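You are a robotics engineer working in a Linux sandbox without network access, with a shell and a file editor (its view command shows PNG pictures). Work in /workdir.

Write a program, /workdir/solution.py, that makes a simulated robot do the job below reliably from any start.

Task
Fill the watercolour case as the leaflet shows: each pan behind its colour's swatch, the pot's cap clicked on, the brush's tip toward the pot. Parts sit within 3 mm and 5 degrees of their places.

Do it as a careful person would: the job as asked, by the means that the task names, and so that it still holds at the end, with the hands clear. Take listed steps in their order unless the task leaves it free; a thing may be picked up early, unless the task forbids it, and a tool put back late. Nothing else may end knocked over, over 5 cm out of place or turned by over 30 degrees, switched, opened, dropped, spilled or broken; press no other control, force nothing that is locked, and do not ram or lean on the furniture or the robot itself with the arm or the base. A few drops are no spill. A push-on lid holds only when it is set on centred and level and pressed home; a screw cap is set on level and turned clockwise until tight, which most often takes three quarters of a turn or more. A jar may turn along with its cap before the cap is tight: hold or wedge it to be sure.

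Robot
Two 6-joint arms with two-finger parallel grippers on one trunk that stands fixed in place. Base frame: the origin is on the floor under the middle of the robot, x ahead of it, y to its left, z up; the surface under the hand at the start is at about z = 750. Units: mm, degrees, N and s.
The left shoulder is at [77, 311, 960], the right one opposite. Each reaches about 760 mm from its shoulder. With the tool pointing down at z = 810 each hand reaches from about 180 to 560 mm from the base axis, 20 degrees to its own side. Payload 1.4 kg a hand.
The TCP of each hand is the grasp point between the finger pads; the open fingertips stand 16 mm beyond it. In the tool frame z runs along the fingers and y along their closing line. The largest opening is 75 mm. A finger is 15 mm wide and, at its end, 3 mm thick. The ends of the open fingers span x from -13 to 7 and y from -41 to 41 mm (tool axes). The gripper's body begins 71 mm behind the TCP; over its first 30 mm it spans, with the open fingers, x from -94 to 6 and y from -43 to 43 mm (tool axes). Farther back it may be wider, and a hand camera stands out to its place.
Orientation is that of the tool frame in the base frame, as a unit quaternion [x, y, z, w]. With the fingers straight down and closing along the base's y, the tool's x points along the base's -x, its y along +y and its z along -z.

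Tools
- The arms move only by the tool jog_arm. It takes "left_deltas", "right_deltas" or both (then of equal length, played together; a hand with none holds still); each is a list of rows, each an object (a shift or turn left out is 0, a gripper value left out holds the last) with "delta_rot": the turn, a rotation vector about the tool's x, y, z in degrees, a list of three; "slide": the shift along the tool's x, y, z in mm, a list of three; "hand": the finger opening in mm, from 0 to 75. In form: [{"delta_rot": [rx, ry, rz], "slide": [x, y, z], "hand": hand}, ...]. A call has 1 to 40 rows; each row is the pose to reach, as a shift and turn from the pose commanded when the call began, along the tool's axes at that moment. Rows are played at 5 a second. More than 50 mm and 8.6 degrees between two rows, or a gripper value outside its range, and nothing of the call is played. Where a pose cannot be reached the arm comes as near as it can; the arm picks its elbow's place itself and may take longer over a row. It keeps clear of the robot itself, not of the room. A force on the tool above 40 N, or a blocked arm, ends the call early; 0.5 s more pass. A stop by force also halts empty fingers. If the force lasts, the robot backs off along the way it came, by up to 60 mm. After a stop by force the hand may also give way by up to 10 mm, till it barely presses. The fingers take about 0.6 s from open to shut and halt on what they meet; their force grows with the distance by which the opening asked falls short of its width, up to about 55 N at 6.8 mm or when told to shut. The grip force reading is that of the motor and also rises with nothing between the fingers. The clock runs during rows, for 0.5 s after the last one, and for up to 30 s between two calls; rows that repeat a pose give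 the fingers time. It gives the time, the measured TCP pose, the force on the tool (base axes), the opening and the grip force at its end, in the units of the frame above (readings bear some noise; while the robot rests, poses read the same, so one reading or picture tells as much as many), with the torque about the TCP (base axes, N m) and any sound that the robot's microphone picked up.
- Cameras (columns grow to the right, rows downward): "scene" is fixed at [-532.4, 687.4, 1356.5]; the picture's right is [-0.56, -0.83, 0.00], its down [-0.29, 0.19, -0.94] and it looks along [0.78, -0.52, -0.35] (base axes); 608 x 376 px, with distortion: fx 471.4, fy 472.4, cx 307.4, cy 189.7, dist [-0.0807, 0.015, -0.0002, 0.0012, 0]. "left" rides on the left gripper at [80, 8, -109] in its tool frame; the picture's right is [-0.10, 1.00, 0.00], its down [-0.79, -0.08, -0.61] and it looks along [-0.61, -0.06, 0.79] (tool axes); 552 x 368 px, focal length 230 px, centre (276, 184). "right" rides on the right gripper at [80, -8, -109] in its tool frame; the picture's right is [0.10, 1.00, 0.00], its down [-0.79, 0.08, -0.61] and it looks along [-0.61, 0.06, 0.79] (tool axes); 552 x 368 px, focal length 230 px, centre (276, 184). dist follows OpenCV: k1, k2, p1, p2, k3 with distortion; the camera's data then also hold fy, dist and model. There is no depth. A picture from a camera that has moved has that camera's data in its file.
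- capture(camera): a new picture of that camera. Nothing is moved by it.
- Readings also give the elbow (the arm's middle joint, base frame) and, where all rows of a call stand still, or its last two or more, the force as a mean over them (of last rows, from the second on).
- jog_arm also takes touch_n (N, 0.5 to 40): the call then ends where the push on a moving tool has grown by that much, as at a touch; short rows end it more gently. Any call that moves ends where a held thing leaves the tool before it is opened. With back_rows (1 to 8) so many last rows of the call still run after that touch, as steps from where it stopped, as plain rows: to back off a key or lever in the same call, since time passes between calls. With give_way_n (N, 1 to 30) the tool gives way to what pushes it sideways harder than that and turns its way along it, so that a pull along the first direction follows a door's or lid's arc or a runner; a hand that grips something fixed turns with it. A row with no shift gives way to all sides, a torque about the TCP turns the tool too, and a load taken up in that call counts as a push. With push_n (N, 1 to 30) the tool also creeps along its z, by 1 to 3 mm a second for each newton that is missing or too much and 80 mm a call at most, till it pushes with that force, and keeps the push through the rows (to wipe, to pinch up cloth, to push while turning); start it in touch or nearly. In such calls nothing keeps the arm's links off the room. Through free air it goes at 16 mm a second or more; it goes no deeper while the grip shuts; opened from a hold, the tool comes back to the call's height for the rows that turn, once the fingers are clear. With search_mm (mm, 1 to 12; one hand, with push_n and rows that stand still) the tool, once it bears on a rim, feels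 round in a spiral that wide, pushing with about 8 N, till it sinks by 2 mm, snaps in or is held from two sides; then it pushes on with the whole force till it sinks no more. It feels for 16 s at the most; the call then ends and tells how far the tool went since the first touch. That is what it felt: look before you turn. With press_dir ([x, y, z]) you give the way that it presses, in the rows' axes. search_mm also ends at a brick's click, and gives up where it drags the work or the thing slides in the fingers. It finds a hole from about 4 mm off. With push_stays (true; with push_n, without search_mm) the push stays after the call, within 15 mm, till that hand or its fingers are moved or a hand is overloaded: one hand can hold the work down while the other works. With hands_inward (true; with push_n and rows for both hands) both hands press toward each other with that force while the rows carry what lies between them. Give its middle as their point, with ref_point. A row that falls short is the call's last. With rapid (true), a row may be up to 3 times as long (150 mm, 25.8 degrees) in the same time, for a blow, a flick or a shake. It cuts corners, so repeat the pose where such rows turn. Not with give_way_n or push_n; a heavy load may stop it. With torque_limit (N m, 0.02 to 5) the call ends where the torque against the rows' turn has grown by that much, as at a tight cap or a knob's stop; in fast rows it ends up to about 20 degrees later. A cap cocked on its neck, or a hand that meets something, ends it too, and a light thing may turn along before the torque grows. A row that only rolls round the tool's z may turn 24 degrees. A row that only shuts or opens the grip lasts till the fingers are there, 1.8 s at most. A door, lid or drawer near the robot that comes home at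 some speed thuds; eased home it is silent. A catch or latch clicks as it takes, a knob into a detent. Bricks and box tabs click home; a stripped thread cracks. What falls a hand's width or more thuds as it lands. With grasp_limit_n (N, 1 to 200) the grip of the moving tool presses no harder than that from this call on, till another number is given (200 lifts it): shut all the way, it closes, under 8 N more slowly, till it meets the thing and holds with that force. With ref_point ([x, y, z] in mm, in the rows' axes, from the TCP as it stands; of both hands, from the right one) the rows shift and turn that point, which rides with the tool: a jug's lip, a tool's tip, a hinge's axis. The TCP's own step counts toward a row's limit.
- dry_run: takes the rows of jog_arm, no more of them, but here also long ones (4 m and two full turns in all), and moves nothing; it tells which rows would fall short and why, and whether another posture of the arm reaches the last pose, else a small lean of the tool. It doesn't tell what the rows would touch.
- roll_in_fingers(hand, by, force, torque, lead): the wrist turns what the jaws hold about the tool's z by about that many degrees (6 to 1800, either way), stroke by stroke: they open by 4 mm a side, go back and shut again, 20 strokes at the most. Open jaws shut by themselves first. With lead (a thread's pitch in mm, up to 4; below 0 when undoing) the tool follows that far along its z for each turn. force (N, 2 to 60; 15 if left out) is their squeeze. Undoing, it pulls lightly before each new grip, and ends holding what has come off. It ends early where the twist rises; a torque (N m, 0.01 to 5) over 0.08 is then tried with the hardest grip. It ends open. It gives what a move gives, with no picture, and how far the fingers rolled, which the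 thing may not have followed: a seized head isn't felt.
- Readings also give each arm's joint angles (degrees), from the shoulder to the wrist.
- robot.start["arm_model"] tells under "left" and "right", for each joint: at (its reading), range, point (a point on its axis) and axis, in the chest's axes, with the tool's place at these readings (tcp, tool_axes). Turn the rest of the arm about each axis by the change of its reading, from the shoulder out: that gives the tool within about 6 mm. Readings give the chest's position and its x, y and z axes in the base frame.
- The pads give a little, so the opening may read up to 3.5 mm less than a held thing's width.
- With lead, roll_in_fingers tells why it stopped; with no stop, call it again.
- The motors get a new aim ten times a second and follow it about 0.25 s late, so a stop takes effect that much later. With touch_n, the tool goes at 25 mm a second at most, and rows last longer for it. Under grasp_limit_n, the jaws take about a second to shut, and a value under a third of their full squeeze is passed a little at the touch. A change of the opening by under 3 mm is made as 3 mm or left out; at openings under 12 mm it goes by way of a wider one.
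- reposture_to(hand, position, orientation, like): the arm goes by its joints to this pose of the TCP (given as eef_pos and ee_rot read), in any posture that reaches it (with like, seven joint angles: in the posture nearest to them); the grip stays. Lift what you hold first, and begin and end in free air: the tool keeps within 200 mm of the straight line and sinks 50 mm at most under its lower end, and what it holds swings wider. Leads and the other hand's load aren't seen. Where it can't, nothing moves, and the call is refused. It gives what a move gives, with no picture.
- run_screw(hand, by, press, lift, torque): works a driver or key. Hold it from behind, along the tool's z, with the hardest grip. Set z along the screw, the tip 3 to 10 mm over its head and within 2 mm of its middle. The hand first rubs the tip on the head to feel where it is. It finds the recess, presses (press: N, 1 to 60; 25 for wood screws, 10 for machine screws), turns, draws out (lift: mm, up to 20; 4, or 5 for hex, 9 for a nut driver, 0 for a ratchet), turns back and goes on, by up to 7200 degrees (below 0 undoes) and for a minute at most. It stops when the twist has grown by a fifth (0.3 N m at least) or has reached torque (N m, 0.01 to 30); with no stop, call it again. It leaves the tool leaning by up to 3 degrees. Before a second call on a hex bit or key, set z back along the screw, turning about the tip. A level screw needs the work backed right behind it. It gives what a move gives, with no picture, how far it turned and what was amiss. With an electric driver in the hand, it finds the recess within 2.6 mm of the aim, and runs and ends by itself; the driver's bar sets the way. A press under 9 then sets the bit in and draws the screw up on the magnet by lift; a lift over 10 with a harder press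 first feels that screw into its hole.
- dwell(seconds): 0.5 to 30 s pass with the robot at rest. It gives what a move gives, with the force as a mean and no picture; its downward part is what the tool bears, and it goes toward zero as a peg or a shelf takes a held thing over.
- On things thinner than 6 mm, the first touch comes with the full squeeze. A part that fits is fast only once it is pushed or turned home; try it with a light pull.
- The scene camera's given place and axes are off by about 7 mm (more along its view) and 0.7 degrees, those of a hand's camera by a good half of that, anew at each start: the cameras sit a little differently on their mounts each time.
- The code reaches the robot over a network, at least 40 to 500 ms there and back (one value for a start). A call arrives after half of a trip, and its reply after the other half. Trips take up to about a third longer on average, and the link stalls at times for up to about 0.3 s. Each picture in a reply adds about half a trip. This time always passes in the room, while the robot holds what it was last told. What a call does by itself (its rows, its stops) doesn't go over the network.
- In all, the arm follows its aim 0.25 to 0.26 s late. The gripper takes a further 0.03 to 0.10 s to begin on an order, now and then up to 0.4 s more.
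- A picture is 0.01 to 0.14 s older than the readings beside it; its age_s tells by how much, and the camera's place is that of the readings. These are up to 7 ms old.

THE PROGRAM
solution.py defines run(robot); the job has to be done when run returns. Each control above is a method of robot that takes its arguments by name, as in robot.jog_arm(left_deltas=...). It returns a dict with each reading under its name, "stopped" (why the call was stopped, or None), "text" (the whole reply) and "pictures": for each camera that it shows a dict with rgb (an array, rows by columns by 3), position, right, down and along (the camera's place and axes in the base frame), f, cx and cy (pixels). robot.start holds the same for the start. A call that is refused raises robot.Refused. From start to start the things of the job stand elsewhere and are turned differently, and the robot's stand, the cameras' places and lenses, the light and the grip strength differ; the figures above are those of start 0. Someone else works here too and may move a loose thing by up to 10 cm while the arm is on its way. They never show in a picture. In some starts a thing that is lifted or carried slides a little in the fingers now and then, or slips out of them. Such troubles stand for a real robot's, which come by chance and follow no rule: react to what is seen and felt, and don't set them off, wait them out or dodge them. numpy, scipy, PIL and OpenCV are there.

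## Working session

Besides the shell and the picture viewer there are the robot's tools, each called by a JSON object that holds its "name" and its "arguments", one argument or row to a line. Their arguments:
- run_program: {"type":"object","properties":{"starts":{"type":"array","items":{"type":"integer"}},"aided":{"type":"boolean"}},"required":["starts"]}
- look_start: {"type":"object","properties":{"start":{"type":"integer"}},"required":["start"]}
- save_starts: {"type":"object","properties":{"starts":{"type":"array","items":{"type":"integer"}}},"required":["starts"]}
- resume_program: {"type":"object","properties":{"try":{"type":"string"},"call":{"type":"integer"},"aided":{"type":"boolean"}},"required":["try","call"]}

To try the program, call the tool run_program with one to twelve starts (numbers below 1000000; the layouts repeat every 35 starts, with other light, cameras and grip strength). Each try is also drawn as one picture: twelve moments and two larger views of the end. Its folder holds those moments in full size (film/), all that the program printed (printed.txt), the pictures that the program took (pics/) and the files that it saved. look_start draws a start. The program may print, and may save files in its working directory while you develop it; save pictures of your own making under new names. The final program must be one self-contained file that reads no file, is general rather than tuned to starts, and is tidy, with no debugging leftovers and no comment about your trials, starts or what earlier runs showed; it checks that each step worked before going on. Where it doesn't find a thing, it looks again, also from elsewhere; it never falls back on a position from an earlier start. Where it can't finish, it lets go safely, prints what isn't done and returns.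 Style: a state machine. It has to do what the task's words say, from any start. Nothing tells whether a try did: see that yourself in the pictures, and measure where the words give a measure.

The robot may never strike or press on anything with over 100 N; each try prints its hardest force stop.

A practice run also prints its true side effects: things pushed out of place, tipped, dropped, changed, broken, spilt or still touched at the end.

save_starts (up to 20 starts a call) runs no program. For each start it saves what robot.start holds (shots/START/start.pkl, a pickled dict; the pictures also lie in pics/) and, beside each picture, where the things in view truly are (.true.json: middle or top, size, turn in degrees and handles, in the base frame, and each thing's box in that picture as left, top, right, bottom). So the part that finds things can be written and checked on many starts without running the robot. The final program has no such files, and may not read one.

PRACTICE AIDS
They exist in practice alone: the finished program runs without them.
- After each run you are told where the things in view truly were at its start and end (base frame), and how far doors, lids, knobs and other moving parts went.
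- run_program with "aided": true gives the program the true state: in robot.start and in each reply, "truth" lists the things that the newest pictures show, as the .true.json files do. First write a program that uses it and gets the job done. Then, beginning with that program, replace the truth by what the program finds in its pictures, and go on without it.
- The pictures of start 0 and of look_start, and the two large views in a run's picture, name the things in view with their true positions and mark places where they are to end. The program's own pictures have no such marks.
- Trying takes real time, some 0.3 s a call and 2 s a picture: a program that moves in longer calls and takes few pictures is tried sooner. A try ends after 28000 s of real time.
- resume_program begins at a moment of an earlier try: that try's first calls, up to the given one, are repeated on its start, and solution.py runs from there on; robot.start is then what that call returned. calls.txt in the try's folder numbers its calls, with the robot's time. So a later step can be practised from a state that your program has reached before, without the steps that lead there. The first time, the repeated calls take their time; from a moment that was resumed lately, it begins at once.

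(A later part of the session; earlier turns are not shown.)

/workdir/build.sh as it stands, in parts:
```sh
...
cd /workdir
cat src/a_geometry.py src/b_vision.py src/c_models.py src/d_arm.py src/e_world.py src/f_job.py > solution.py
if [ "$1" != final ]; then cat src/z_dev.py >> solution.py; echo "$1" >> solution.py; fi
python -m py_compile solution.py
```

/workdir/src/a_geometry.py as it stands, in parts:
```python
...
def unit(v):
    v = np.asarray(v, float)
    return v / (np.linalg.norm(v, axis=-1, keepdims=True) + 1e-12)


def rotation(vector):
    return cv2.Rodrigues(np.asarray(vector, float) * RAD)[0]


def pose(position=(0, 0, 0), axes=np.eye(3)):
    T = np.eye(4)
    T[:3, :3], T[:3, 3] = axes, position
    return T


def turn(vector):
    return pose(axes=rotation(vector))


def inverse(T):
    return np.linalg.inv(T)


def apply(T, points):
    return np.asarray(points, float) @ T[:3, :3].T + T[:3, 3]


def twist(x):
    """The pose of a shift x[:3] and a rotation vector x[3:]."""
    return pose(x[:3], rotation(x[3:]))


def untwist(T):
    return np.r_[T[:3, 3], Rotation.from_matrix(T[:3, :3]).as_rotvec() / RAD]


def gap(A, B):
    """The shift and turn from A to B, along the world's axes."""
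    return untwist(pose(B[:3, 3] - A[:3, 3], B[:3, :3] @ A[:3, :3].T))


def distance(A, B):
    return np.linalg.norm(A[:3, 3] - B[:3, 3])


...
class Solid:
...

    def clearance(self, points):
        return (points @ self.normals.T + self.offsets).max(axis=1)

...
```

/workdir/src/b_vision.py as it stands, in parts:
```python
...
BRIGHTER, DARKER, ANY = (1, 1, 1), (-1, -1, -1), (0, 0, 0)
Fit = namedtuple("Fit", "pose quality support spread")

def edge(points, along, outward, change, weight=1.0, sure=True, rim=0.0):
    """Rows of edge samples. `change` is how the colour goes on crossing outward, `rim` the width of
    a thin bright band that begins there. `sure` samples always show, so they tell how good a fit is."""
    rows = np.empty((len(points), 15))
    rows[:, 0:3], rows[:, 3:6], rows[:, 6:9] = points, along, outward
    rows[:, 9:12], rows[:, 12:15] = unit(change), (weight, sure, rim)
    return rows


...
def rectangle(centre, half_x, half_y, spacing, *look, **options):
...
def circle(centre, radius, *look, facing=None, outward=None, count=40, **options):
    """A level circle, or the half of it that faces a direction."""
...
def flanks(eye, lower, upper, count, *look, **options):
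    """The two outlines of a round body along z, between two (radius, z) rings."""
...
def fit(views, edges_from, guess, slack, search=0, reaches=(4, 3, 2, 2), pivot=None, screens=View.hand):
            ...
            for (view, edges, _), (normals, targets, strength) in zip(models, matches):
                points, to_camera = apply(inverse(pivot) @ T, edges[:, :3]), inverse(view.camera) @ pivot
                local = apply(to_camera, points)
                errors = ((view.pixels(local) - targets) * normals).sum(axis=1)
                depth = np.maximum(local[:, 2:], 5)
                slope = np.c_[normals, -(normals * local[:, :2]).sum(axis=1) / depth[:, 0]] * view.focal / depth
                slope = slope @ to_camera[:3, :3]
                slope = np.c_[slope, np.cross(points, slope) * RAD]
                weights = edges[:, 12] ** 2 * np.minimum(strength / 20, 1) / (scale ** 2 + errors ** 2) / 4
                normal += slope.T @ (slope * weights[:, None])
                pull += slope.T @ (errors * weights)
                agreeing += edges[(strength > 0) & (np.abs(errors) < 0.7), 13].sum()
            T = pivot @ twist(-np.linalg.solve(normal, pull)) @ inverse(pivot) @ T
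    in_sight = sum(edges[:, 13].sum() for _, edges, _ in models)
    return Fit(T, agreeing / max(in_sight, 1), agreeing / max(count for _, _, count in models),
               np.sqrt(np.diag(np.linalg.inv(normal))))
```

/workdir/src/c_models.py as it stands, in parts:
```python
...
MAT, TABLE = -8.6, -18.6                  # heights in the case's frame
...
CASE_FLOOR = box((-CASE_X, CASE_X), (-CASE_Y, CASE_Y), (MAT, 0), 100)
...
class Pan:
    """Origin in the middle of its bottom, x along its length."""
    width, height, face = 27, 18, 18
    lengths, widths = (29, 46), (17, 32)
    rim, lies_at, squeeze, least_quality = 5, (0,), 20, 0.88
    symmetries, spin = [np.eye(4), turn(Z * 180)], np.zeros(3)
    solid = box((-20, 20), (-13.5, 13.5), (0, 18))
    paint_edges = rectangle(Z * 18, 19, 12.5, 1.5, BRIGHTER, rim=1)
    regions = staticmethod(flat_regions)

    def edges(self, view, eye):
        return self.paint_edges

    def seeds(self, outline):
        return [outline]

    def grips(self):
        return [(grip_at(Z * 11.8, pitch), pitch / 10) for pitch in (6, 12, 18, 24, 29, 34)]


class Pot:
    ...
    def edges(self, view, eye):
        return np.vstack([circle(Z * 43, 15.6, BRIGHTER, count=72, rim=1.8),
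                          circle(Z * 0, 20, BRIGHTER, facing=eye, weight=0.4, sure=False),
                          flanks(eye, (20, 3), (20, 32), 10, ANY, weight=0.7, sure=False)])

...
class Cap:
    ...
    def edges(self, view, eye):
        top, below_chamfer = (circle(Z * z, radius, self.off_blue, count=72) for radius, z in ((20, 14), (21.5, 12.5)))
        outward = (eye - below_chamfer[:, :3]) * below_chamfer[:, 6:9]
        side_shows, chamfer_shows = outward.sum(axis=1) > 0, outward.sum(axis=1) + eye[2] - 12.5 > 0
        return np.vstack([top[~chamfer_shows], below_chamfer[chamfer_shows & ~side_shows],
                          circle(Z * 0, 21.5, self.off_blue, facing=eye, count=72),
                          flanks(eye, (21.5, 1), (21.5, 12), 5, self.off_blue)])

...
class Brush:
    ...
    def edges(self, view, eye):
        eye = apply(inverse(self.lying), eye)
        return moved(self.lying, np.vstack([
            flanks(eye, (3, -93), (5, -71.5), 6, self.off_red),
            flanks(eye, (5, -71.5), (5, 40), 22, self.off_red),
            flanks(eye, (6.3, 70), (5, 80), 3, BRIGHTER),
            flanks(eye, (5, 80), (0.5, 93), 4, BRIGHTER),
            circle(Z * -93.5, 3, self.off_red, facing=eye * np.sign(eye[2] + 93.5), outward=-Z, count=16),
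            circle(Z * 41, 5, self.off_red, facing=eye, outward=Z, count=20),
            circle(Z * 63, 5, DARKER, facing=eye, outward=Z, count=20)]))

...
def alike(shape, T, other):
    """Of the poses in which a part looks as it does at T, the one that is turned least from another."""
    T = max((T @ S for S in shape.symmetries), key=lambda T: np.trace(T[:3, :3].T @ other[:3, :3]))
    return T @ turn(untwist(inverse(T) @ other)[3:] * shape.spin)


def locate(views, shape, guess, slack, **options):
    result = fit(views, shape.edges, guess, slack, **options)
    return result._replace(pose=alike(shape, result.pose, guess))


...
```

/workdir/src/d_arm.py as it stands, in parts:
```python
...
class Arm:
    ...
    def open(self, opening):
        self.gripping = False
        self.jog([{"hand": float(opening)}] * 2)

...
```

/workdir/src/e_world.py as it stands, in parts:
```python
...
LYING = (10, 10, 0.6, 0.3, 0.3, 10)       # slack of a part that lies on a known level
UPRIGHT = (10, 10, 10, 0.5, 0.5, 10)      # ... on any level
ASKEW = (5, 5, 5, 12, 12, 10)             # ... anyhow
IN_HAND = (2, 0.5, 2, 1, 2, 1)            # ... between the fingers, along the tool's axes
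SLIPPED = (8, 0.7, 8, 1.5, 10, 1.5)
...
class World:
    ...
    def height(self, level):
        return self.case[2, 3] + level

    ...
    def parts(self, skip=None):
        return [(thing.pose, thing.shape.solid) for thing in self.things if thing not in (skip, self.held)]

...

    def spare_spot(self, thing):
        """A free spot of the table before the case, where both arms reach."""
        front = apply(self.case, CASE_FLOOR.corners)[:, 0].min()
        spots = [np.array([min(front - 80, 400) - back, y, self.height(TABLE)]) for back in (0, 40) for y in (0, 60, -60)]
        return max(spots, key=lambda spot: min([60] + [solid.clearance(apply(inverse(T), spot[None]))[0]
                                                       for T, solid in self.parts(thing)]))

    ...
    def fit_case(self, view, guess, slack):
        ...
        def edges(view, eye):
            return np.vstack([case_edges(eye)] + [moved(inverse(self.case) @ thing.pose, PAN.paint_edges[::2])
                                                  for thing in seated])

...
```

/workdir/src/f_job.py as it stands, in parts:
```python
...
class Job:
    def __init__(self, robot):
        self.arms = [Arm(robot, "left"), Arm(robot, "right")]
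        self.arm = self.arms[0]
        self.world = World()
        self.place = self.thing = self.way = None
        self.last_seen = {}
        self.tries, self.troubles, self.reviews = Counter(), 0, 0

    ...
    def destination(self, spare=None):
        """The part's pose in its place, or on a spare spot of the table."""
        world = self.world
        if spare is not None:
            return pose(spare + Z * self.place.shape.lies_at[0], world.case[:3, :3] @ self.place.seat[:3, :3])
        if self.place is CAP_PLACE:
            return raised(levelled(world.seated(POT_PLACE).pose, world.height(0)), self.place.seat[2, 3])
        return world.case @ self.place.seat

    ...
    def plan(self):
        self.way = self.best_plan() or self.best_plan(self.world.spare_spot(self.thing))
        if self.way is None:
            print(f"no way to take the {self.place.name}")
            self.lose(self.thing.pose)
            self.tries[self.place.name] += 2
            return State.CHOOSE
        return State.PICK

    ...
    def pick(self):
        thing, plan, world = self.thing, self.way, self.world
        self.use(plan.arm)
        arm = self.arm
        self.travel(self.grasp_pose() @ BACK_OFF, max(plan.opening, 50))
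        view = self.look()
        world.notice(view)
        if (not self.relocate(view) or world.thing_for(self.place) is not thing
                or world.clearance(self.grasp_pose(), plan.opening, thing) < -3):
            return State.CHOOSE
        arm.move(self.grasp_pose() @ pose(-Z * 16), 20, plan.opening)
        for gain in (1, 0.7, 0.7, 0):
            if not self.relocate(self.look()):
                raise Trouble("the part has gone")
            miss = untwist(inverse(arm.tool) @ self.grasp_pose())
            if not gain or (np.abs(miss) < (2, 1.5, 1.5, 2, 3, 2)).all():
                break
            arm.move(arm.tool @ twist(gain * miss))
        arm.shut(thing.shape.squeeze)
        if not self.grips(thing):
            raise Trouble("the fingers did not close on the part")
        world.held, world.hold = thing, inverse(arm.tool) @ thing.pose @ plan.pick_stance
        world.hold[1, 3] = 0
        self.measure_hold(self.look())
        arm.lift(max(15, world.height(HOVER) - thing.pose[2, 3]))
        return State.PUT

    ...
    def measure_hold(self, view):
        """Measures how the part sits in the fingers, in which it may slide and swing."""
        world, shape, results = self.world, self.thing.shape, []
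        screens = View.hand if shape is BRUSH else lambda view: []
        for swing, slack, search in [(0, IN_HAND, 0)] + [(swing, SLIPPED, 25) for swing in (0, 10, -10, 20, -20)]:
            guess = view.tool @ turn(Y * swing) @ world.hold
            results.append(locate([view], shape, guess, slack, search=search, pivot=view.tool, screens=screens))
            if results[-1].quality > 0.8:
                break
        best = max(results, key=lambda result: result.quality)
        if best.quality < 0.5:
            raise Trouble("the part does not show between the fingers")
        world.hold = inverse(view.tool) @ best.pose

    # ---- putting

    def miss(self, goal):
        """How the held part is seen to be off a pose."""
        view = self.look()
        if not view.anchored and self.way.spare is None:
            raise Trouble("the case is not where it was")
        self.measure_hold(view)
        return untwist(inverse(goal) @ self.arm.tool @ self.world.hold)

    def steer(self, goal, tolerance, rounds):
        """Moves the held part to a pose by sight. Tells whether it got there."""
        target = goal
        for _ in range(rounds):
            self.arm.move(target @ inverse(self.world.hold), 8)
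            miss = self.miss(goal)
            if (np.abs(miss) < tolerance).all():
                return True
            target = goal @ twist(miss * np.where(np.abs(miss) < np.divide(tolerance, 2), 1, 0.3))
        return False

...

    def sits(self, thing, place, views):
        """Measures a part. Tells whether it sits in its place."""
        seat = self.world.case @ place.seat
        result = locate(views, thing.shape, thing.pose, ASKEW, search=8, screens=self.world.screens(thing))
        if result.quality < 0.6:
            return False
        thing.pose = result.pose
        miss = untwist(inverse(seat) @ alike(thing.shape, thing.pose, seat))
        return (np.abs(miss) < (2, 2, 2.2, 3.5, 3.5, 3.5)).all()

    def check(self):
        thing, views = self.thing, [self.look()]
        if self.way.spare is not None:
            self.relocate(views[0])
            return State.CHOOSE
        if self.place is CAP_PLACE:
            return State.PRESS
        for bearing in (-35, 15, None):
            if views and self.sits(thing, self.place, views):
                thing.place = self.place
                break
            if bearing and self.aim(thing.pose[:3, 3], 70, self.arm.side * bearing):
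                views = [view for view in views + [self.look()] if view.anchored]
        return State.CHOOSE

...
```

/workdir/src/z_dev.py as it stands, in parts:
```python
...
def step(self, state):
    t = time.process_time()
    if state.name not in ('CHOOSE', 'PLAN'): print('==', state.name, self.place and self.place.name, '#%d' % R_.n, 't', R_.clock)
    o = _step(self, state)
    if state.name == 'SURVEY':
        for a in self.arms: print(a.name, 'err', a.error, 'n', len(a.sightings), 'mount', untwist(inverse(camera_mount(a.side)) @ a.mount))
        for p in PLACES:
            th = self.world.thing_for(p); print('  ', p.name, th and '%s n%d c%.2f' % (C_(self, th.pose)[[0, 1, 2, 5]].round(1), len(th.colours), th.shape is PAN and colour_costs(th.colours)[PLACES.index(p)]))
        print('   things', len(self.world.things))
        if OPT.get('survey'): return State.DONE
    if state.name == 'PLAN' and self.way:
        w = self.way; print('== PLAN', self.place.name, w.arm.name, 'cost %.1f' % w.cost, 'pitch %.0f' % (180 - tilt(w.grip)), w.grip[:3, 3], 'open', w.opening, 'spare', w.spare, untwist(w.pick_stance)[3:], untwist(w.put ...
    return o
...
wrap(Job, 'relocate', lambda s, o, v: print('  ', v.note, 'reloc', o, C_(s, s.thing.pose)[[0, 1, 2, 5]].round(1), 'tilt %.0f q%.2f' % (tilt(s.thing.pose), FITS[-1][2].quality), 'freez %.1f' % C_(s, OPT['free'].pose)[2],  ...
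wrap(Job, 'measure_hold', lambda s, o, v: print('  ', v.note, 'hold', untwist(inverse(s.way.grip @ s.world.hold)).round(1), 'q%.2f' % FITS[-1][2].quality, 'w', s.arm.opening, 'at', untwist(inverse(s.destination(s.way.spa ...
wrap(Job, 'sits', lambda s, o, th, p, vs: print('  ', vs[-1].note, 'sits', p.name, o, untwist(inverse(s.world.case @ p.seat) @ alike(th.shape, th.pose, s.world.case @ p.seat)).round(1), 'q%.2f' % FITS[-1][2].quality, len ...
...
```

View /workdir/tmp/a.png

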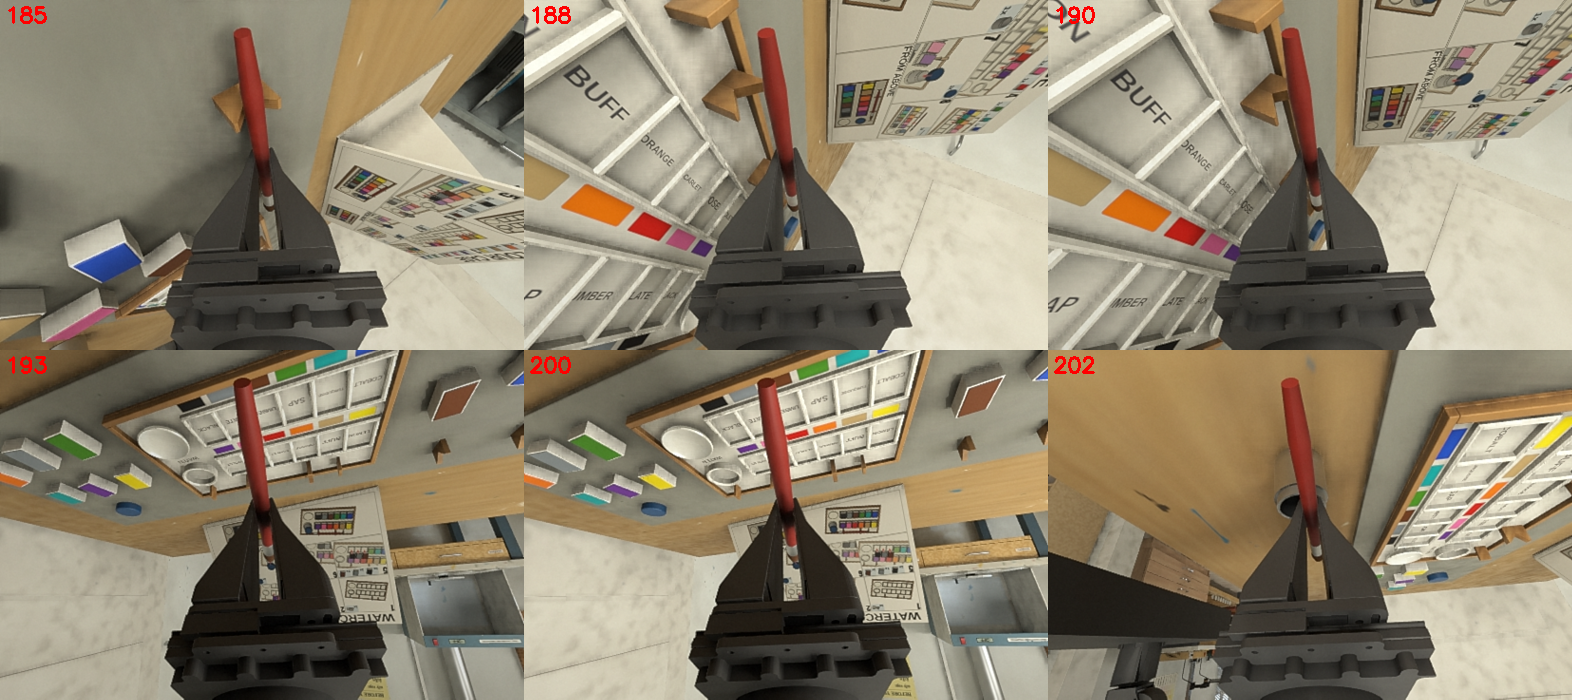

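```bash
cd /workdir && python - <<'E'
p='src/b_vision.py'; s=open(p).read()
s=s.replace('''def edge(points, along, outward, change, weight=1.0, sure=True, rim=0.0):
    """Rows of edge samples. `change` is how the colour goes on crossing outward, `rim` the width of
    a thin bright band that begins there. `sure` samples always show, so they tell how good a fit is."""
    rows = np.empty((len(points), 15))''','''def edge(points, along, outward, change, weight=1.0, sure=True, rim=0.0, play=0.15):
    """Rows of edge samples. `change` is how the colour goes on crossing outward, `rim` the width of a
    thin bright band that begins there, `play` how far the true edge may be from the model's.
    `sure` samples always show, so they tell how good a fit is."""
    rows = np.empty((len(points), 16))''').replace("rows[:, 9:12], rows[:, 12:15] = unit(change), (weight, sure, rim)","rows[:, 9:12], rows[:, 12:16] = unit(change), (weight, sure, rim, play)")
s=s.replace('''                weights = edges[:, 12] ** 2 * np.minimum(strength / 20, 1) / (scale ** 2 + errors ** 2) / 4
''','''                play = edges[:, 15] * view.focal / depth[:, 0]
                weights = edges[:, 12] ** 2 * np.minimum(strength / 20, 1) / (scale ** 2 + play ** 2 + errors ** 2) / 4
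''').replace("(np.abs(errors) < 0.7)","(np.abs(errors) < np.hypot(0.7, play))")
s=s.replace("    return Fit(T, agreeing","    return Fit(twist(untwist(T)), agreeing")
open(p,'w').write(s)

p='src/c_models.py'; s=open(p).read()
s=s.replace("flanks(eye, (3, -93), (5, -71.5), 6, self.off_red)","flanks(eye, (3, -93), (5, -71.5), 6, self.off_red, play=0.4)").replace("flanks(eye, (5, -71.5), (5, 40), 22, self.off_red)","flanks(eye, (5, -71.5), (5, 40), 22, self.off_red, 0.7, play=0.4)")
s=s.replace("flanks(eye, (21.5, 1), (21.5, 12), 5, self.off_blue)","flanks(eye, (21.2, 1), (21.2, 12), 5, self.off_blue)").replace("((20, 14), (21.5, 12.5))","((19.8, 14), (21.2, 12.5))").replace("circle(Z * 0, 21.5, self.off_blue","circle(Z * 0, 21.2, self.off_blue")
s=s.replace('''    regions = staticmethod(flat_regions)''','''    seated_edges = rectangle(Z * 18, 19, 12.5, 3, BRIGHTER, rim=1, play=0.5)
    regions = staticmethod(flat_regions)''')
open(p,'w').write(s)

p='src/e_world.py'; s=open(p).read()
s=s.replace("PAN.paint_edges[::2]","PAN.seated_edges")
s=s.replace("IN_HAND = (2, 0.5, 2, 1, 2, 1) ","IN_HAND = (1.2, 0.5, 1.2, 1, 1.2, 1)")
a=s.index("    def spare_spot"); b=s.index("    def clearance")
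s=s[:a]+'''    def spare_pose(self, thing, place):
        """A free spot for a part on the table before the case, where both arms reach."""
        x = min(400, apply(self.case, CASE_FLOOR.corners)[:, 0].min() - 80)
        poses = [pose((x - back, y, self.height(TABLE + thing.shape.lies_at[0])), place.seat[:3, :3])
                 for back in (0, 50) for y in (0, 70, -70, 140, -140)]
        return max(poses, key=lambda T: min([35] + [solid.clearance(apply(inverse(P) @ T, thing.shape.solid.skin)).min()
                                                    for P, solid in self.parts(thing)]))

'''+s[b:]
open(p,'w').write(s)

p='src/f_job.py'; s=open(p).read()
s=s.replace('''        """The part's pose in its place, or on a spare spot of the table."""''','''        """The part's pose in its place, unless a spare one is given."""''')
s=s.replace("            return pose(spare + Z * self.place.shape.lies_at[0], world.case[:3, :3] @ self.place.seat[:3, :3])\n","            return spare\n")
s=s.replace("self.world.spare_spot(self.thing)","self.world.spare_pose(self.thing, self.place)").replace("world.spare_spot(self.thing)","world.spare_pose(self.thing, self.place)")
s=s.replace('''        world.held, world.hold = thing, inverse(arm.tool) @ thing.pose @ plan.pick_stance
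        world.hold[1, 3] = 0
''','''        world.held, world.hold = thing, inverse(arm.tool) @ thing.pose @ plan.pick_stance
        world.hold[1, 3] = 0
        self.first_hold = world.hold
''')
s=s.replace("self.place = self.thing = self.way = None","self.place = self.thing = self.way = self.first_hold = None")
s=s.replace("turn(Y * swing) @ world.hold","turn(Y * swing) @ self.first_hold")
s=s.replace('''        world.hold = inverse(view.tool) @ best.pose
''','''        world.hold = inverse(view.tool) @ best.pose
        if distance(world.hold, self.first_hold) > 2.5:
            self.first_hold = world.hold
''')
s=s.replace("        return untwist(inverse(goal) @ self.arm.tool @ self.world.hold)","        return gap(goal, self.arm.tool @ self.world.hold)")
s=s.replace("            target = goal @ twist(miss * np.where(np.abs(miss) < np.divide(tolerance, 2), 1, 0.3))","            target = nudged(goal, miss * np.where(np.abs(miss) < np.divide(tolerance, 2), 1, 0.3))")
a=s.index("    def sits(self"); b=s.index("    def check(self")
s=s[:a]+'''    def sits(self, thing, place, views):
        """Measures a part, first as if it sat in its place, then anyhow. Tells whether it sits there."""
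        seat, screens = alike(thing.shape, self.world.case @ place.seat, thing.pose), self.world.screens(thing)
        for guess, slack, least in ((seat, SEATED, 0.75), (thing.pose, ASKEW, 0.6)):
            result = locate(views, thing.shape, guess, slack, search=8, screens=screens)
            if result.quality > least:
                thing.pose = result.pose
                if (np.abs(gap(seat, alike(thing.shape, result.pose, seat))) < (2, 2, 1.8, 3, 3, 3.5)).all():
                    return True
        return False

'''+s[b:]
open(p,'w').write(s)
p='src/e_world.py'; s=open(p).read()
s=s.replace("UPRIGHT = (","SEATED = (2, 2, 0.2, 0.3, 0.3, 3)         # ... in its place\nUPRIGHT = ("); open(p,'w').write(s)
p='src/a_geometry.py'; s=open(p).read()
s=s.replace('''def distance(A, B):''','''def nudged(T, x):
    """The pose whose `gap` from T is x."""
    return pose(T[:3, 3] + x[:3], rotation(x[3:]) @ T[:3, :3])


def distance(A, B):''')
open(p,'w').write(s)
p='src/z_dev.py'; s=open(p).read()
s=s.replace("untwist(inverse(s.destination(s.way.spare) @ s.way.put_stance) @ v.tool @ s.world.hold)","gap(s.destination(s.way.spare) @ s.way.put_stance, v.tool @ s.world.hold)").replace("'spare', w.spare,","'spare', w.spare is not None,")
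open(p,'w').write(s)
E
./build.sh 'OPT.update(only=["pot","brush"])'
```

```text
(no output)
```

{"name": "run_program", "arguments": {
  "starts": [0,4,27],
  "aided": true
}}

```text
start 0: the program ran to its end; ended at 189 s after 121 calls; force stops 0; side effects: none; picture: runs/010_start0/film.png
truly, at the start (base frame, mm): yellow paint pan middle [520.0, -245.0, 769.0], turned -93.0 degrees; beige paint pan middle [440.0, 212.0, 769.0], turned -89.0 degrees; orange paint pan middle [440.0, -379.0, 769.0], turned -87.0 degrees; red paint pan middle [507.0, 270.0, 769.0], turned 134.0 degrees; pink paint pan middle [422.0, 150.0, 769.0], turned 41.0 degrees; purple paint pan middle [520.0, -312.0, 769.0], turned -82.0 degrees; blue paint pan middle [520.0, 212.0, 769.0], turned -94.0 degrees; teal paint pan middle [520.0, -379.0, 769.0], turned -92.0 degrees; green paint pan middle [440.0, -245.0, 769.0], turned -88.0 degrees; brown paint pan middle [520.0, 145.0, 769.0], turned -84.0 degrees; grey paint pan middle [440.0, -312.0, 769.0], turned -98.0 degrees; black paint pan middle [440.0, 279.0, 769.0], turned -99.0 degrees; water pot middle [610.0, -265.0, 782.0], turned -90.0 degrees; mop brush middle [620.0, 207.0, 778.0], turned 54.0 degrees; pot cap middle [610.0, -350.0, 767.0], turned -90.0 degrees; blue t-shirt middle [392.0, 741.0, 760.0], its own corners (two of the hem, then the upper outer ends) [[192.0, 892.0, 752.0], [215.0, 580.0, 752.0], [505.0, 529.0, 754.0], [489.0, 914.0, 751.0]], the middle of its top edge [500.0, 741.0, 752.0], 56% lying open
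truly, at the end (base frame, mm): yellow paint pan middle [588.0, -289.0, 769.0], turned -92.0 degrees; beige paint pan middle [440.0, 212.0, 769.0], turned -89.0 degrees; orange paint pan middle [440.0, -379.0, 769.0], turned -87.0 degrees; red paint pan middle [507.0, 270.0, 769.0], turned 134.0 degrees; purple paint pan middle [520.0, -312.0, 769.0], turned -82.0 degrees; blue paint pan middle [520.0, 212.0, 769.0], turned -94.0 degrees; teal paint pan middle [520.0, -379.0, 769.0], turned -92.0 degrees; green paint pan middle [440.0, -245.0, 769.0], turned -88.0 degrees; brown paint pan middle [520.0, 145.0, 769.0], turned -84.0 degrees; grey paint pan middle [440.0, -312.0, 769.0], turned -98.0 degrees; black paint pan middle [440.0, 279.0, 769.0], turned -99.0 degrees; water pot middle [547.0, -151.0, 790.0], turned -62.0 degrees; mop brush middle [590.0, -57.0, 786.0], turned 0.0 degrees; pot cap middle [547.0, -151.0, 811.0], turned -64.0 degrees; blue t-shirt middle [392.0, 741.0, 760.0], its own corners (two of the hem, then the upper outer ends) [[192.0, 892.0, 752.0], [215.0, 580.0, 752.0], [505.0, 529.0, 754.0], [489.0, 914.0, 751.0]], the middle of its top edge [500.0, 741.0, 752.0], 56% lying open; watercolour case middle [520.0, -50.0, 775.0], turned -90.0 degrees
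Not done: yellow pan, beige pan, orange pan, red pan, pink pan, purple pan, blue pan, teal pan, green pan, brown pan, grey pan, black pan
calls 121 pics 52 cpu 32 troubles 0

start 4: the program ran to its end; ended at 275 s after 201 calls; force stops 0; side effects: none; picture: runs/010_start4/film.png
truly, at the start (base frame, mm): yellow paint pan middle [506.0, -145.0, 769.0], turned -3.0 degrees; beige paint pan middle [440.0, 312.0, 769.0], turned -89.0 degrees; orange paint pan middle [440.0, -279.0, 769.0], turned -87.0 degrees; red paint pan middle [520.0, 379.0, 769.0], turned -83.0 degrees; pink paint pan middle [440.0, 245.0, 769.0], turned -100.0 degrees; purple paint pan middle [520.0, -212.0, 769.0], turned -82.0 degrees; blue paint pan middle [520.0, 312.0, 769.0], turned -94.0 degrees; teal paint pan middle [520.0, -279.0, 769.0], turned -92.0 degrees; green paint pan middle [453.0, -129.0, 769.0], turned 76.0 degrees; grey paint pan middle [440.0, -212.0, 769.0], turned -98.0 degrees; black paint pan middle [440.0, 379.0, 769.0], turned -99.0 degrees; water pot middle [610.0, -165.0, 782.0], turned -90.0 degrees; mop brush middle [620.0, 307.0, 778.0], turned 54.0 degrees; pot cap middle [610.0, -250.0, 767.0], turned -90.0 degrees; purple sea sketch middle [306.0, -375.0, 619.0], turned -90.0 degrees; blue t-shirt middle [392.0, 841.0, 760.0], its own corners (two of the hem, then the upper outer ends) [[192.0, 992.0, 752.0], [215.0, 680.0, 752.0], [505.0, 629.0, 754.0], [489.0, 1014.0, 751.0]], the middle of its top edge [500.0, 841.0, 752.0], 56% lying open
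truly, at the end (base frame, mm): yellow paint pan middle [506.0, -145.0, 769.0], turned -3.0 degrees; beige paint pan middle [440.0, 312.0, 769.0], turned -89.0 degrees; orange paint pan middle [440.0, -279.0, 769.0], turned -87.0 degrees; red paint pan middle [520.0, 379.0, 769.0], turned -83.0 degrees; pink paint pan middle [440.0, 245.0, 769.0], turned -100.0 degrees; purple paint pan middle [520.0, -212.0, 769.0], turned -82.0 degrees; teal paint pan middle [520.0, -279.0, 769.0], turned -92.0 degrees; green paint pan middle [453.0, -129.0, 769.0], turned 76.0 degrees; grey paint pan middle [440.0, -212.0, 769.0], turned -98.0 degrees; black paint pan middle [440.0, 379.0, 769.0], turned -99.0 degrees; water pot middle [547.0, -51.0, 790.0], turned -95.0 degrees; mop brush middle [590.0, 41.0, 786.0], turned 0.0 degrees; pot cap middle [547.0, -51.0, 811.0], turned -63.0 degrees; purple sea sketch middle [306.0, -375.0, 619.0], turned -90.0 degrees; sliding lid middle [337.0, -207.0, 586.0], turned -90.0 degrees; watercolour case middle [520.0, 50.0, 775.0], turned -90.0 degrees
Not done: yellow pan, beige pan, orange pan, red pan, pink pan, purple pan, blue pan, teal pan, green pan, brown pan, grey pan, black pan
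calls 201 pics 89 cpu 50 troubles 0

start 27: the program ran to its end; ended at 395 s after 187 calls; force stops 0; side effects: none; picture: runs/010_start27/film.png
truly, at the start (base frame, mm): yellow paint pan middle [570.0, -295.0, 769.0], turned -93.0 degrees; beige paint pan middle [490.0, 162.0, 769.0], turned -89.0 degrees; orange paint pan middle [502.0, -435.0, 769.0], turned -81.0 degrees; red paint pan middle [553.0, 233.0, 769.0], turned 135.0 degrees; pink paint pan middle [490.0, 95.0, 769.0], turned -100.0 degrees; purple paint pan middle [570.0, -362.0, 769.0], turned -82.0 degrees; blue paint pan middle [558.0, 157.0, 769.0], turned -17.0 degrees; teal paint pan middle [570.0, -429.0, 769.0], turned -92.0 degrees; green paint pan middle [490.0, -295.0, 769.0], turned -88.0 degrees; brown paint pan middle [570.0, 95.0, 769.0], turned -84.0 degrees; grey paint pan middle [490.0, -362.0, 769.0], turned -98.0 degrees; black paint pan middle [490.0, 229.0, 769.0], turned -99.0 degrees; water pot middle [660.0, -315.0, 782.0], turned -90.0 degrees; mop brush middle [670.0, 157.0, 778.0], turned 54.0 degrees; pot cap middle [660.0, -400.0, 767.0], turned -90.0 degrees; blue t-shirt middle [442.0, 691.0, 760.0], its own corners (two of the hem, then the upper outer ends) [[242.0, 842.0, 752.0], [265.0, 530.0, 752.0], [555.0, 479.0, 754.0], [539.0, 864.0, 751.0]], the middle of its top edge [550.0, 691.0, 752.0], 56% lying open
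truly, at the end (base frame, mm): yellow paint pan middle [570.0, -295.0, 769.0], turned -93.0 degrees; beige paint pan middle [490.0, 162.0, 769.0], turned -89.0 degrees; orange paint pan middle [502.0, -435.0, 769.0], turned -81.0 degrees; red paint pan middle [553.0, 233.0, 769.0], turned 135.0 degrees; pink paint pan middle [490.0, 95.0, 769.0], turned -100.0 degrees; purple paint pan middle [570.0, -362.0, 769.0], turned -82.0 degrees; blue paint pan middle [558.0, 157.0, 769.0], turned -17.0 degrees; teal paint pan middle [570.0, -429.0, 769.0], turned -92.0 degrees; green paint pan middle [490.0, -295.0, 769.0], turned -88.0 degrees; brown paint pan middle [570.0, 95.0, 769.0], turned -84.0 degrees; grey paint pan middle [490.0, -362.0, 769.0], turned -98.0 degrees; black paint pan middle [490.0, 229.0, 769.0], turned -99.0 degrees; water pot middle [596.0, -201.0, 790.0], turned -71.0 degrees; mop brush middle [385.0, -5.0, 756.0], turned -175.0 degrees; pot cap middle [596.0, -201.0, 811.0], turned -129.0 degrees; blue t-shirt middle [442.0, 691.0, 760.0], its own corners (two of the hem, then the upper outer ends) [[242.0, 842.0, 752.0], [265.0, 530.0, 752.0], [555.0, 479.0, 754.0], [539.0, 864.0, 751.0]], the middle of its top edge [550.0, 691.0, 752.0], 56% lying open
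Not done: yellow pan, beige pan, orange pan, red pan, pink pan, purple pan, blue pan, teal pan, green pan, brown pan, grey pan, black pan, brush
calls 187 pics 74 cpu 88 troubles 6
```

```bash
cd /workdir && sed -n '/PLAN water/,$p' runs/010_start0/log.txt | cut -c1-185 | sed 's/  */ /g' | sed -n '1,62p'; echo; sed -n '/PLAN water/,$p' runs/010_start4/log.txt | grep -E "^==|!|sits|:" | cut -c1-150 | sed 's/  */ /g'; echo; sed -n '/PLAN brush/,$p' runs/010_start27/log.txt | grep -vE "^   #[0-9]+ case.*hold" | cut -c1-170 | sed 's/  */ /g' | head -40
```

```text
== PLAN water pot right cost 3.2 pitch 24 [-5.12 0. 38.69] open 54 spare False [ 0. 0. -75.] [0. 0. 0.] cpu 5.0
== PICK water pot #39 t 65.3
 #41 case none q0.96 s0.08 reloc True [ 88.1 -215.8 -8.1 47.4] tilt 0 q0.97 freez -7.0 miss [ 1.7 -2.4 45.9 0.2 -0. 0.5]
 #43 case none q0.87 s0.06 reloc True [ 87.7 -217.3 -8.3 47.4] tilt 0 q0.96 freez -7.9 miss [-1.1 -1.6 16.4 0. -0. -0.2]
 #45 case none q0.72 s0.04 reloc True [ 87.7 -217.3 -8.3 47.4] tilt 0 q0.93 freez -8.0 miss [ 0.2 -0.2 -0.4 -0. 0.1 -0.3]
 #47 case none q0.76 s0.05 hold [-0.5 0.2 -0.5 0.3 0.9 -0.1] q0.93 w 39.1 at [ 69.5 -112.1 -8.2 -0.4 -1. -27.6]
== PUT water pot #48 t 80.8
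 #50 case [-0.8 -1.7 -0.3 0.1 0.2 -0. ] q0.95 s0.36 hold [-0.4 0.1 -0.5 0.3 0.9 -0.1] q0.92 w 39.1 at [-2.1 -2.1 26.8 -0. 0.3 -0.1]
 #52 case [ 0.6 -0.4 0.6 0. 0. -0.1] q0.94 s0.34 hold [-0.3 0.3 -0.5 0.3 0.9 -0.1] q0.86 w 39.1 at [ 1.2 -0.4 16.5 0. 0.1 -0. ]
 #54 case [-0.4 0.2 -0.2 -0. 0.1 0.1] q0.94 s0.34 hold [-0.3 0.2 -0.6 0.2 0.9 -0.1] q0.92 w 39.1 at [ 0.1 0.3 12.9 0.1 0.2 0.1]
 #56 case [-0.1 0.3 0.1 0. -0. 0.1] q0.92 s0.31 hold [-0.3 0.2 -0.6 0.3 1. -0.1] q0.90 w 39.1 at [-0. 0.1 1.6 0.1 -0.3 0.1]
== CHECK water pot #59 t 92.1
 #60 case [-0. -0.3 -0.6 0. -0. -0.2] q0.95 s0.40 sits water pot True [-0.6 0.2 0. -0. -0.1 0. ] q0.83 1
== PLAN pot cap right cost 3.9 pitch 24 [-5.12 0. 19.14] open 57 spare False [ -0. -0. -165.] [ 0. 0. -15.] cpu 7.7
== PICK pot cap #60 t 92.1
 #62 case none q0.00 s0.00 reloc True [ 86.3 -302. -9. 124. ] tilt 0 q1.00 freez -9.3 miss [ 3.5 -3.1 46.5 0.5 0.2 0.1]
 #64 case none q0.00 s0.00 reloc True [ 86.3 -303.8 -9. 124. ] tilt 0 q1.00 freez -9.4 miss [-3.1 -1.8 16.6 -0.3 0.2 -0.1]
 #66 case none q0.00 s0.00 reloc True [ 86.2 -303.9 -9.3 124. ] tilt 0 q0.98 freez -9.5 miss [ 0.9 0.3 0.1 -0.5 0.2 -0.2]
 #68 case none q0.00 s0.00 hold [ 0.3 0.1 -1.3 0.1 0.2 -0.1] q0.88 w 42.3 at [ 72.9 -199.8 -44.7 -0.2 0.2 -26.1]
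== PUT pot cap #69 t 110.6
 #71 case [-0.5 0.9 0. 0.1 0.1 0.2] q0.96 s0.30 hold [ 0.3 0.1 -1.4 0. -0.5 -0.1] q0.50 w 42.3 at [-1.4 0.8 20.7 0.1 0.9 0. ]
 #73 case [ 0.4 -0.7 0.1 0. -0. -0.1] q0.96 s0.30 hold [ 0.3 0.1 -1.4 -0. -0.5 -0.1] q0.80 w 42.3 at [ 0. -0. 14.5 0.2 -0. -0.1]
 #75 case [ 0.3 -0.5 0.4 0.1 0. -0. ] q0.97 s0.29 hold [ 0.2 0. -1.2 -0. 0.1 -0.1] q0.94 w 42.3 at [ 0.4 0.1 1.4 0.2 -0.8 0. ]
== CHECK pot cap #78 t 121.2
== PRESS pot cap #79 t 121.2
 #80 case [ 0. -0. -0. 0. 0. 0.] q0.96 s0.32
 #80 case [ 0. -0. -0. 0. 0. 0.] q0.96 s0.32 reloc True [ 25.2 -100.9 37.3 0.1] tilt 1 q0.99 freez 36.6 miss [ -2.4 4. 36.2 63. 0.3 135.9]
 #82 case [-0.6 2.3 0.6 0.1 -0.2 0.4] q0.89 s0.24
 #84 case [ 0. -0. -0.1 -0.1 0. 0. ] q0.97 s0.28
 ! #86 t=131.7 ['heard: snap']
 #88 case [ 1.6 1. 10.7 0.4 -1. -0.2] q0.95 s0.28
 #91 case [ -0.7 -3.4 -11.3 -0.3 1.2 -0.2] q0.95 s0.29
 #91 case [ -0.7 -3.4 -11.3 -0.3 1.2 -0.2] q0.95 s0.29 sits pot cap True [ 0. -0.2 -0. 0. 0.1 0. ] q1.00 1
== PLAN brush left cost 1.4 pitch 4 [-9.78 0. 11.55] open 24 spare False [16. 0. 0.] [48. 0. 0.] cpu 8.6
== PICK brush #91 t 138.3
 #94 case none q0.71 s0.08 reloc True [100.4 260.1 9.1 -90.1] tilt 0 q0.89 freez 7.2 miss [ 1.3 -1.5 45.4 0.1 0.4 -0.5]
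 #96 case none q0.77 s0.07 reloc True [ 99.6 259.1 9.1 -90.1] tilt 0 q0.89 freez 8.7 miss [-0.4 -0.7 16.7 -0.3 -0.1 -0.2]
 #98 case none q0.73 s0.06 reloc True [ 99.3 258.8 9.1 -90.1] tilt 0 q0.78 freez 8.7 miss [-0.8 0.2 -0.5 0.2 0.1 0.2]
 #100 case none q0.75 s0.06 hold [-0.7 0. -0.7 0.5 -0.1 0.1] q0.81 w 9.0 at [ 14.1 268.9 -8.7 -1.8 32. -0. ]
== PUT brush #101 t 164.6
 #103 case [ 2.2 0.6 -1.9 -0.1 -0.1 -0.4] q0.83 s0.16 hold [-0.6 0. -0.8 0.5 -0.1 0.1] q0.82 w 9.0 at [ 0.8 -0.5 16.9 0.1 0.3 -0.3]
 #105 case [ 0. -0.1 0.4 0.1 -0.3 0.1] q0.81 s0.12 hold [-0.8 0.1 2.5 0.5 2.9 -0.1] q0.94 w 9.0 at [ 3.4 -0.7 12. -2.2 -0.5 -2.2]
 #107 case [ 2. 2. -1.6 -0.7 0.4 0.1] q0.80 s0.11 hold [-0.7 0.2 2.6 0.5 3. -0.1] q0.92 w 9.0 at [ 3.3 2.3 10.6 -1.6 -0.2 -0.6]
 #109 case [-0.3 -0.4 -0.3 -0.3 0.1 0. ] q0.80 s0.11 hold [-0.8 0.2 2.6 0.5 3. -0.1] q0.92 w 9.0 at [ 1.5 0.3 10.8 -1.1 -0.3 -0.8]
 #111 case [ 0.5 -0.1 -0.5 -0.3 0.1 -0.2] q0.86 s0.13 hold [-0.7 0.1 2.6 0.5 3. -0.2] q0.90 w 9.0 at [ 0.4 1.1 11. -0.2 -0.2 -0.2]
 #113 case [-0.1 0.3 -0.3 -0.3 0.1 -0. ] q0.85 s0.12 hold [-0.7 0.1 2.6 0.5 3. -0.2] q0.92 w 9.0 at [ 0. -0.1 10.8 -0.5 -0.1 -0.3]
 #115 case [ 0.4 -0.7 -0.5 -0.3 -0. -0. ] q0.81 s0.11 hold [-0.7 0.2 2.5 0.5 2.9 -0.2] q0.89 w 9.0 at [-0.5 -0.2 -0.6 -0.6 0.2 -0.1]
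== CHECK brush #118 t 181.1
 #119 case [-0.9 0.5 -0.3 0.5 0.1 -0.2] q0.72 s0.19 sits brush True [-0.8 -0.9 0. -0. -0.2 0.8] q0.78 1
== REVIEW brush #119 t 181.1
== FINISH brush #119 t 181.1
Not done: yellow pan, beige pan, orange pan, red pan, pink pan, purple pan, blue pan, teal pan, green pan, brown pan, grey pan, black pan
calls 121 pics 52 cpu 32 troubles 0

== PLAN water pot right cost 3.8 pitch 24 [-5.12 0. 38.69] open 54 spare False [0. 0. 0.] [0. 0. 0.] cpu 6.6
== PICK water pot #39 t 67.2
== PUT water pot #52 t 86.8
== CHECK water pot #69 t 102.5
 #70 case [ 0.2 -0.2 -0.2 -0.1 0. -0. ] q0.87 s0.34 sits water pot True [-1. 0.3 -0. -0. -0.1 -0. ] q0.82 1
== PLAN pot cap right cost 4.2 pitch 24 [-5.12 0. 19.14] open 57 spare False [ -0. -0. -135.] [ 0. 0. 15.] cpu 6.6
== PICK pot cap #70 t 102.5
== PUT pot cap #79 t 120.4
== CHECK pot cap #122 t 156.5
== PRESS pot cap #123 t 156.5
 ! #130 t=167.3 ['heard: snap']
 #135 case [ -3.8 -0.3 -12.4 -0.8 1.3 0.1] q0.81 s0.35 sits pot cap False [0.1 0.7 0.4 0.2 1.1 0. ] q0.21 1
== PLAN pot cap right cost 3.8 pitch 24 [-5.12 0. 19.14] open 57 spare False [ 0. 0. 15.] [ 0. 0. 15.] cpu 7.2
== PICK pot cap #135 t 174.0
== PUT pot cap #146 t 192.7
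== CHECK pot cap #157 t 203.2
== PRESS pot cap #158 t 203.2
 #170 case [ -3.7 -1.5 -11.8 -0.8 1.3 -0.1] q0.84 s0.37 sits pot cap True [ 0.2 -0.4 -0.1 -0. 0.2 -0. ] q0.94 1
== PLAN brush left cost 1.0 pitch 4 [-9.78 0. 11.55] open 24 spare False [16. 0. 0.] [24. 0. 0.] cpu 12.2
== PICK brush #170 t 220.7
== PUT brush #181 t 251.7
== CHECK brush #198 t 268.2
 #199 case [ 0.3 0.3 -0.2 0.2 0.1 -0.1] q0.95 s0.40 sits brush True [ 1.7 -0.1 0. 0. -0.1 0.2] q0.90 1
== REVIEW brush #199 t 268.2
== FINISH brush #199 t 268.2
Not done: yellow pan, beige pan, orange pan, red pan, pink pan, purple pan, blue pan, teal pan, green pan, brown pan, grey pan, black pan

== PLAN brush left cost 3.0 pitch 24 [-15.12 0. 10.69] open 24 spare False [32. 0. 0.] [56. 0. 0.] cpu 10.6
== PICK brush #95 t 157.5
 #99 case [ 0.6 0. 0.2 -0. -0. 0.1] q0.80 s0.12 reloc True [100. 258.6 9.1 -90. ] tilt 0 q0.95 freez 8.6 miss [ 4.6 -1.2 42.8 -0.4 0.6 -0.2]
 #101 case none q0.88 s0.08 reloc True [ 99.3 257.2 9.4 -90. ] tilt 0 q0.96 freez 9.3 miss [-0.5 0.3 18.4 0.2 0.3 -0.3]
 #103 case none q0.85 s0.05 reloc True [ 98.8 257.3 9.3 -90.1] tilt 0 q0.80 freez 8.9 miss [-0.1 -1.9 -0.4 -0.1 0.1 0.1]
 #105 case none q0.87 s0.05 reloc True [ 98.9 257.3 9.4 -90.1] tilt 0 q0.80 freez 9.2 miss [-0.6 -0.2 -1.2 -0.2 -0. 0.1]
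== PUT brush #108 t 189.7
put: the case is not where it was
== RECOVER brush #112 t 195.9
 #115 case [-0.7 1.5 -2. 0.1 0.1 -0.1] q0.93 s0.67
== PUT brush #115 t 203.5
put: the case is not where it was
== RECOVER brush #119 t 210.9
 #122 case [-0.4 1.1 -1.1 0.2 -0.1 -0. ] q0.92 s0.67
 ! #125 t=227.1 ["stopped in row 4 (left hand): the force on the tool changed by as much as was asked; the commanded pose now lies on the row's line, as far along as the 
== PLAN brush left cost 3.0 pitch 24 [-15.12 0. 10.69] open 24 spare False [32. 0. 0.] [56. 0. 0.] cpu 7.3
== PICK brush #128 t 231.1
 #130 case [-0.7 -0.2 0.3 -0. 0. -0.2] q0.84 s0.12 reloc True [100.5 262.7 9.2 -90.1] tilt 0 q0.91 freez 8.8 miss [ 6.9 1.8 45.3 0.2 0.3 -0.1]
 #132 case none q0.84 s0.08 reloc True [ 98.9 259.9 9. -90.2] tilt 0 q0.85 freez 8.3 miss [-1.4 -3. 17. 0.3 0.5 -0.2]
 #134 case none q0.87 s0.05 reloc True [ 98.6 262.1 9.2 -90.3] tilt 0 q0.71 freez 8.4 miss [ 0.5 -1.2 -0.9 0.2 -0. -0.1]
== PUT brush #137 t 248.4
put: the case is not where it was
== RECOVER brush #141 t 254.3
 #144 case [ 0. 1.2 -1.2 0.2 -0.1 -0.1] q0.94 s0.66
== PUT brush #144 t 261.9
put: the case is not where it was
== RECOVER brush #148 t 269.4
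 #151 case [-0.3 1.1 -1.7 0.2 0. -0.1] q0.92 s0.68
== PUT brush #151 t 277.1
== CHECK brush #158 t 289.4
 #159 case [-1. -0.3 0.8 0. 0. -0.1] q0.68 s0.33 reloc True [-185.4 94.3 -12.9 -87.9] tilt 0 q0.83 freez -12.3 miss [ 9.3 -8.3 40.8 -28.5 1.5 13.4]
== PLAN brush right cost 2.3 pitch 4 [-10.22 0. 11.55] open 24 spare False [0. 0. 0.] [32. 0. 0.] cpu 20.1
== PICK brush #159 t 289.4
 #164 case [ 0. -1.1 -1.6 -0.4 -0.1 0. ] q0.94 s0.24 reloc True [-185.2 95.8 -13.1 -88. ] tilt 0 q0.95 freez -14.1 miss [-2.9 -0.3 43.8 -0. -0.4 0.1]
 #166 case [-0.5 -0.3 0.7 -0.3 0.1 -0.6] q0.72 s0.14 reloc True [-186.4 96.3 -13.1 -88.5] tilt 0 q0.88 freez -13.5 miss [-2.4 0.1 16.8 0.2 -0.6 0. ]
 #168 case none q0.68 s0.12 reloc False [-186.4 96.3 -13.1 -88.5] tilt 0 q0.56 freez -12.3 miss [ 0.7 -0.1 1.2 -0.1 -0. 0.3]
pick: the part has gone
== RECOVER brush #168 t 327.3
== SEARCH brush #169 t 329.6
 #173 case [ 1.3 -0.7 -1.3 -0.2 -0. 0. ] q0.76 s0.37
```

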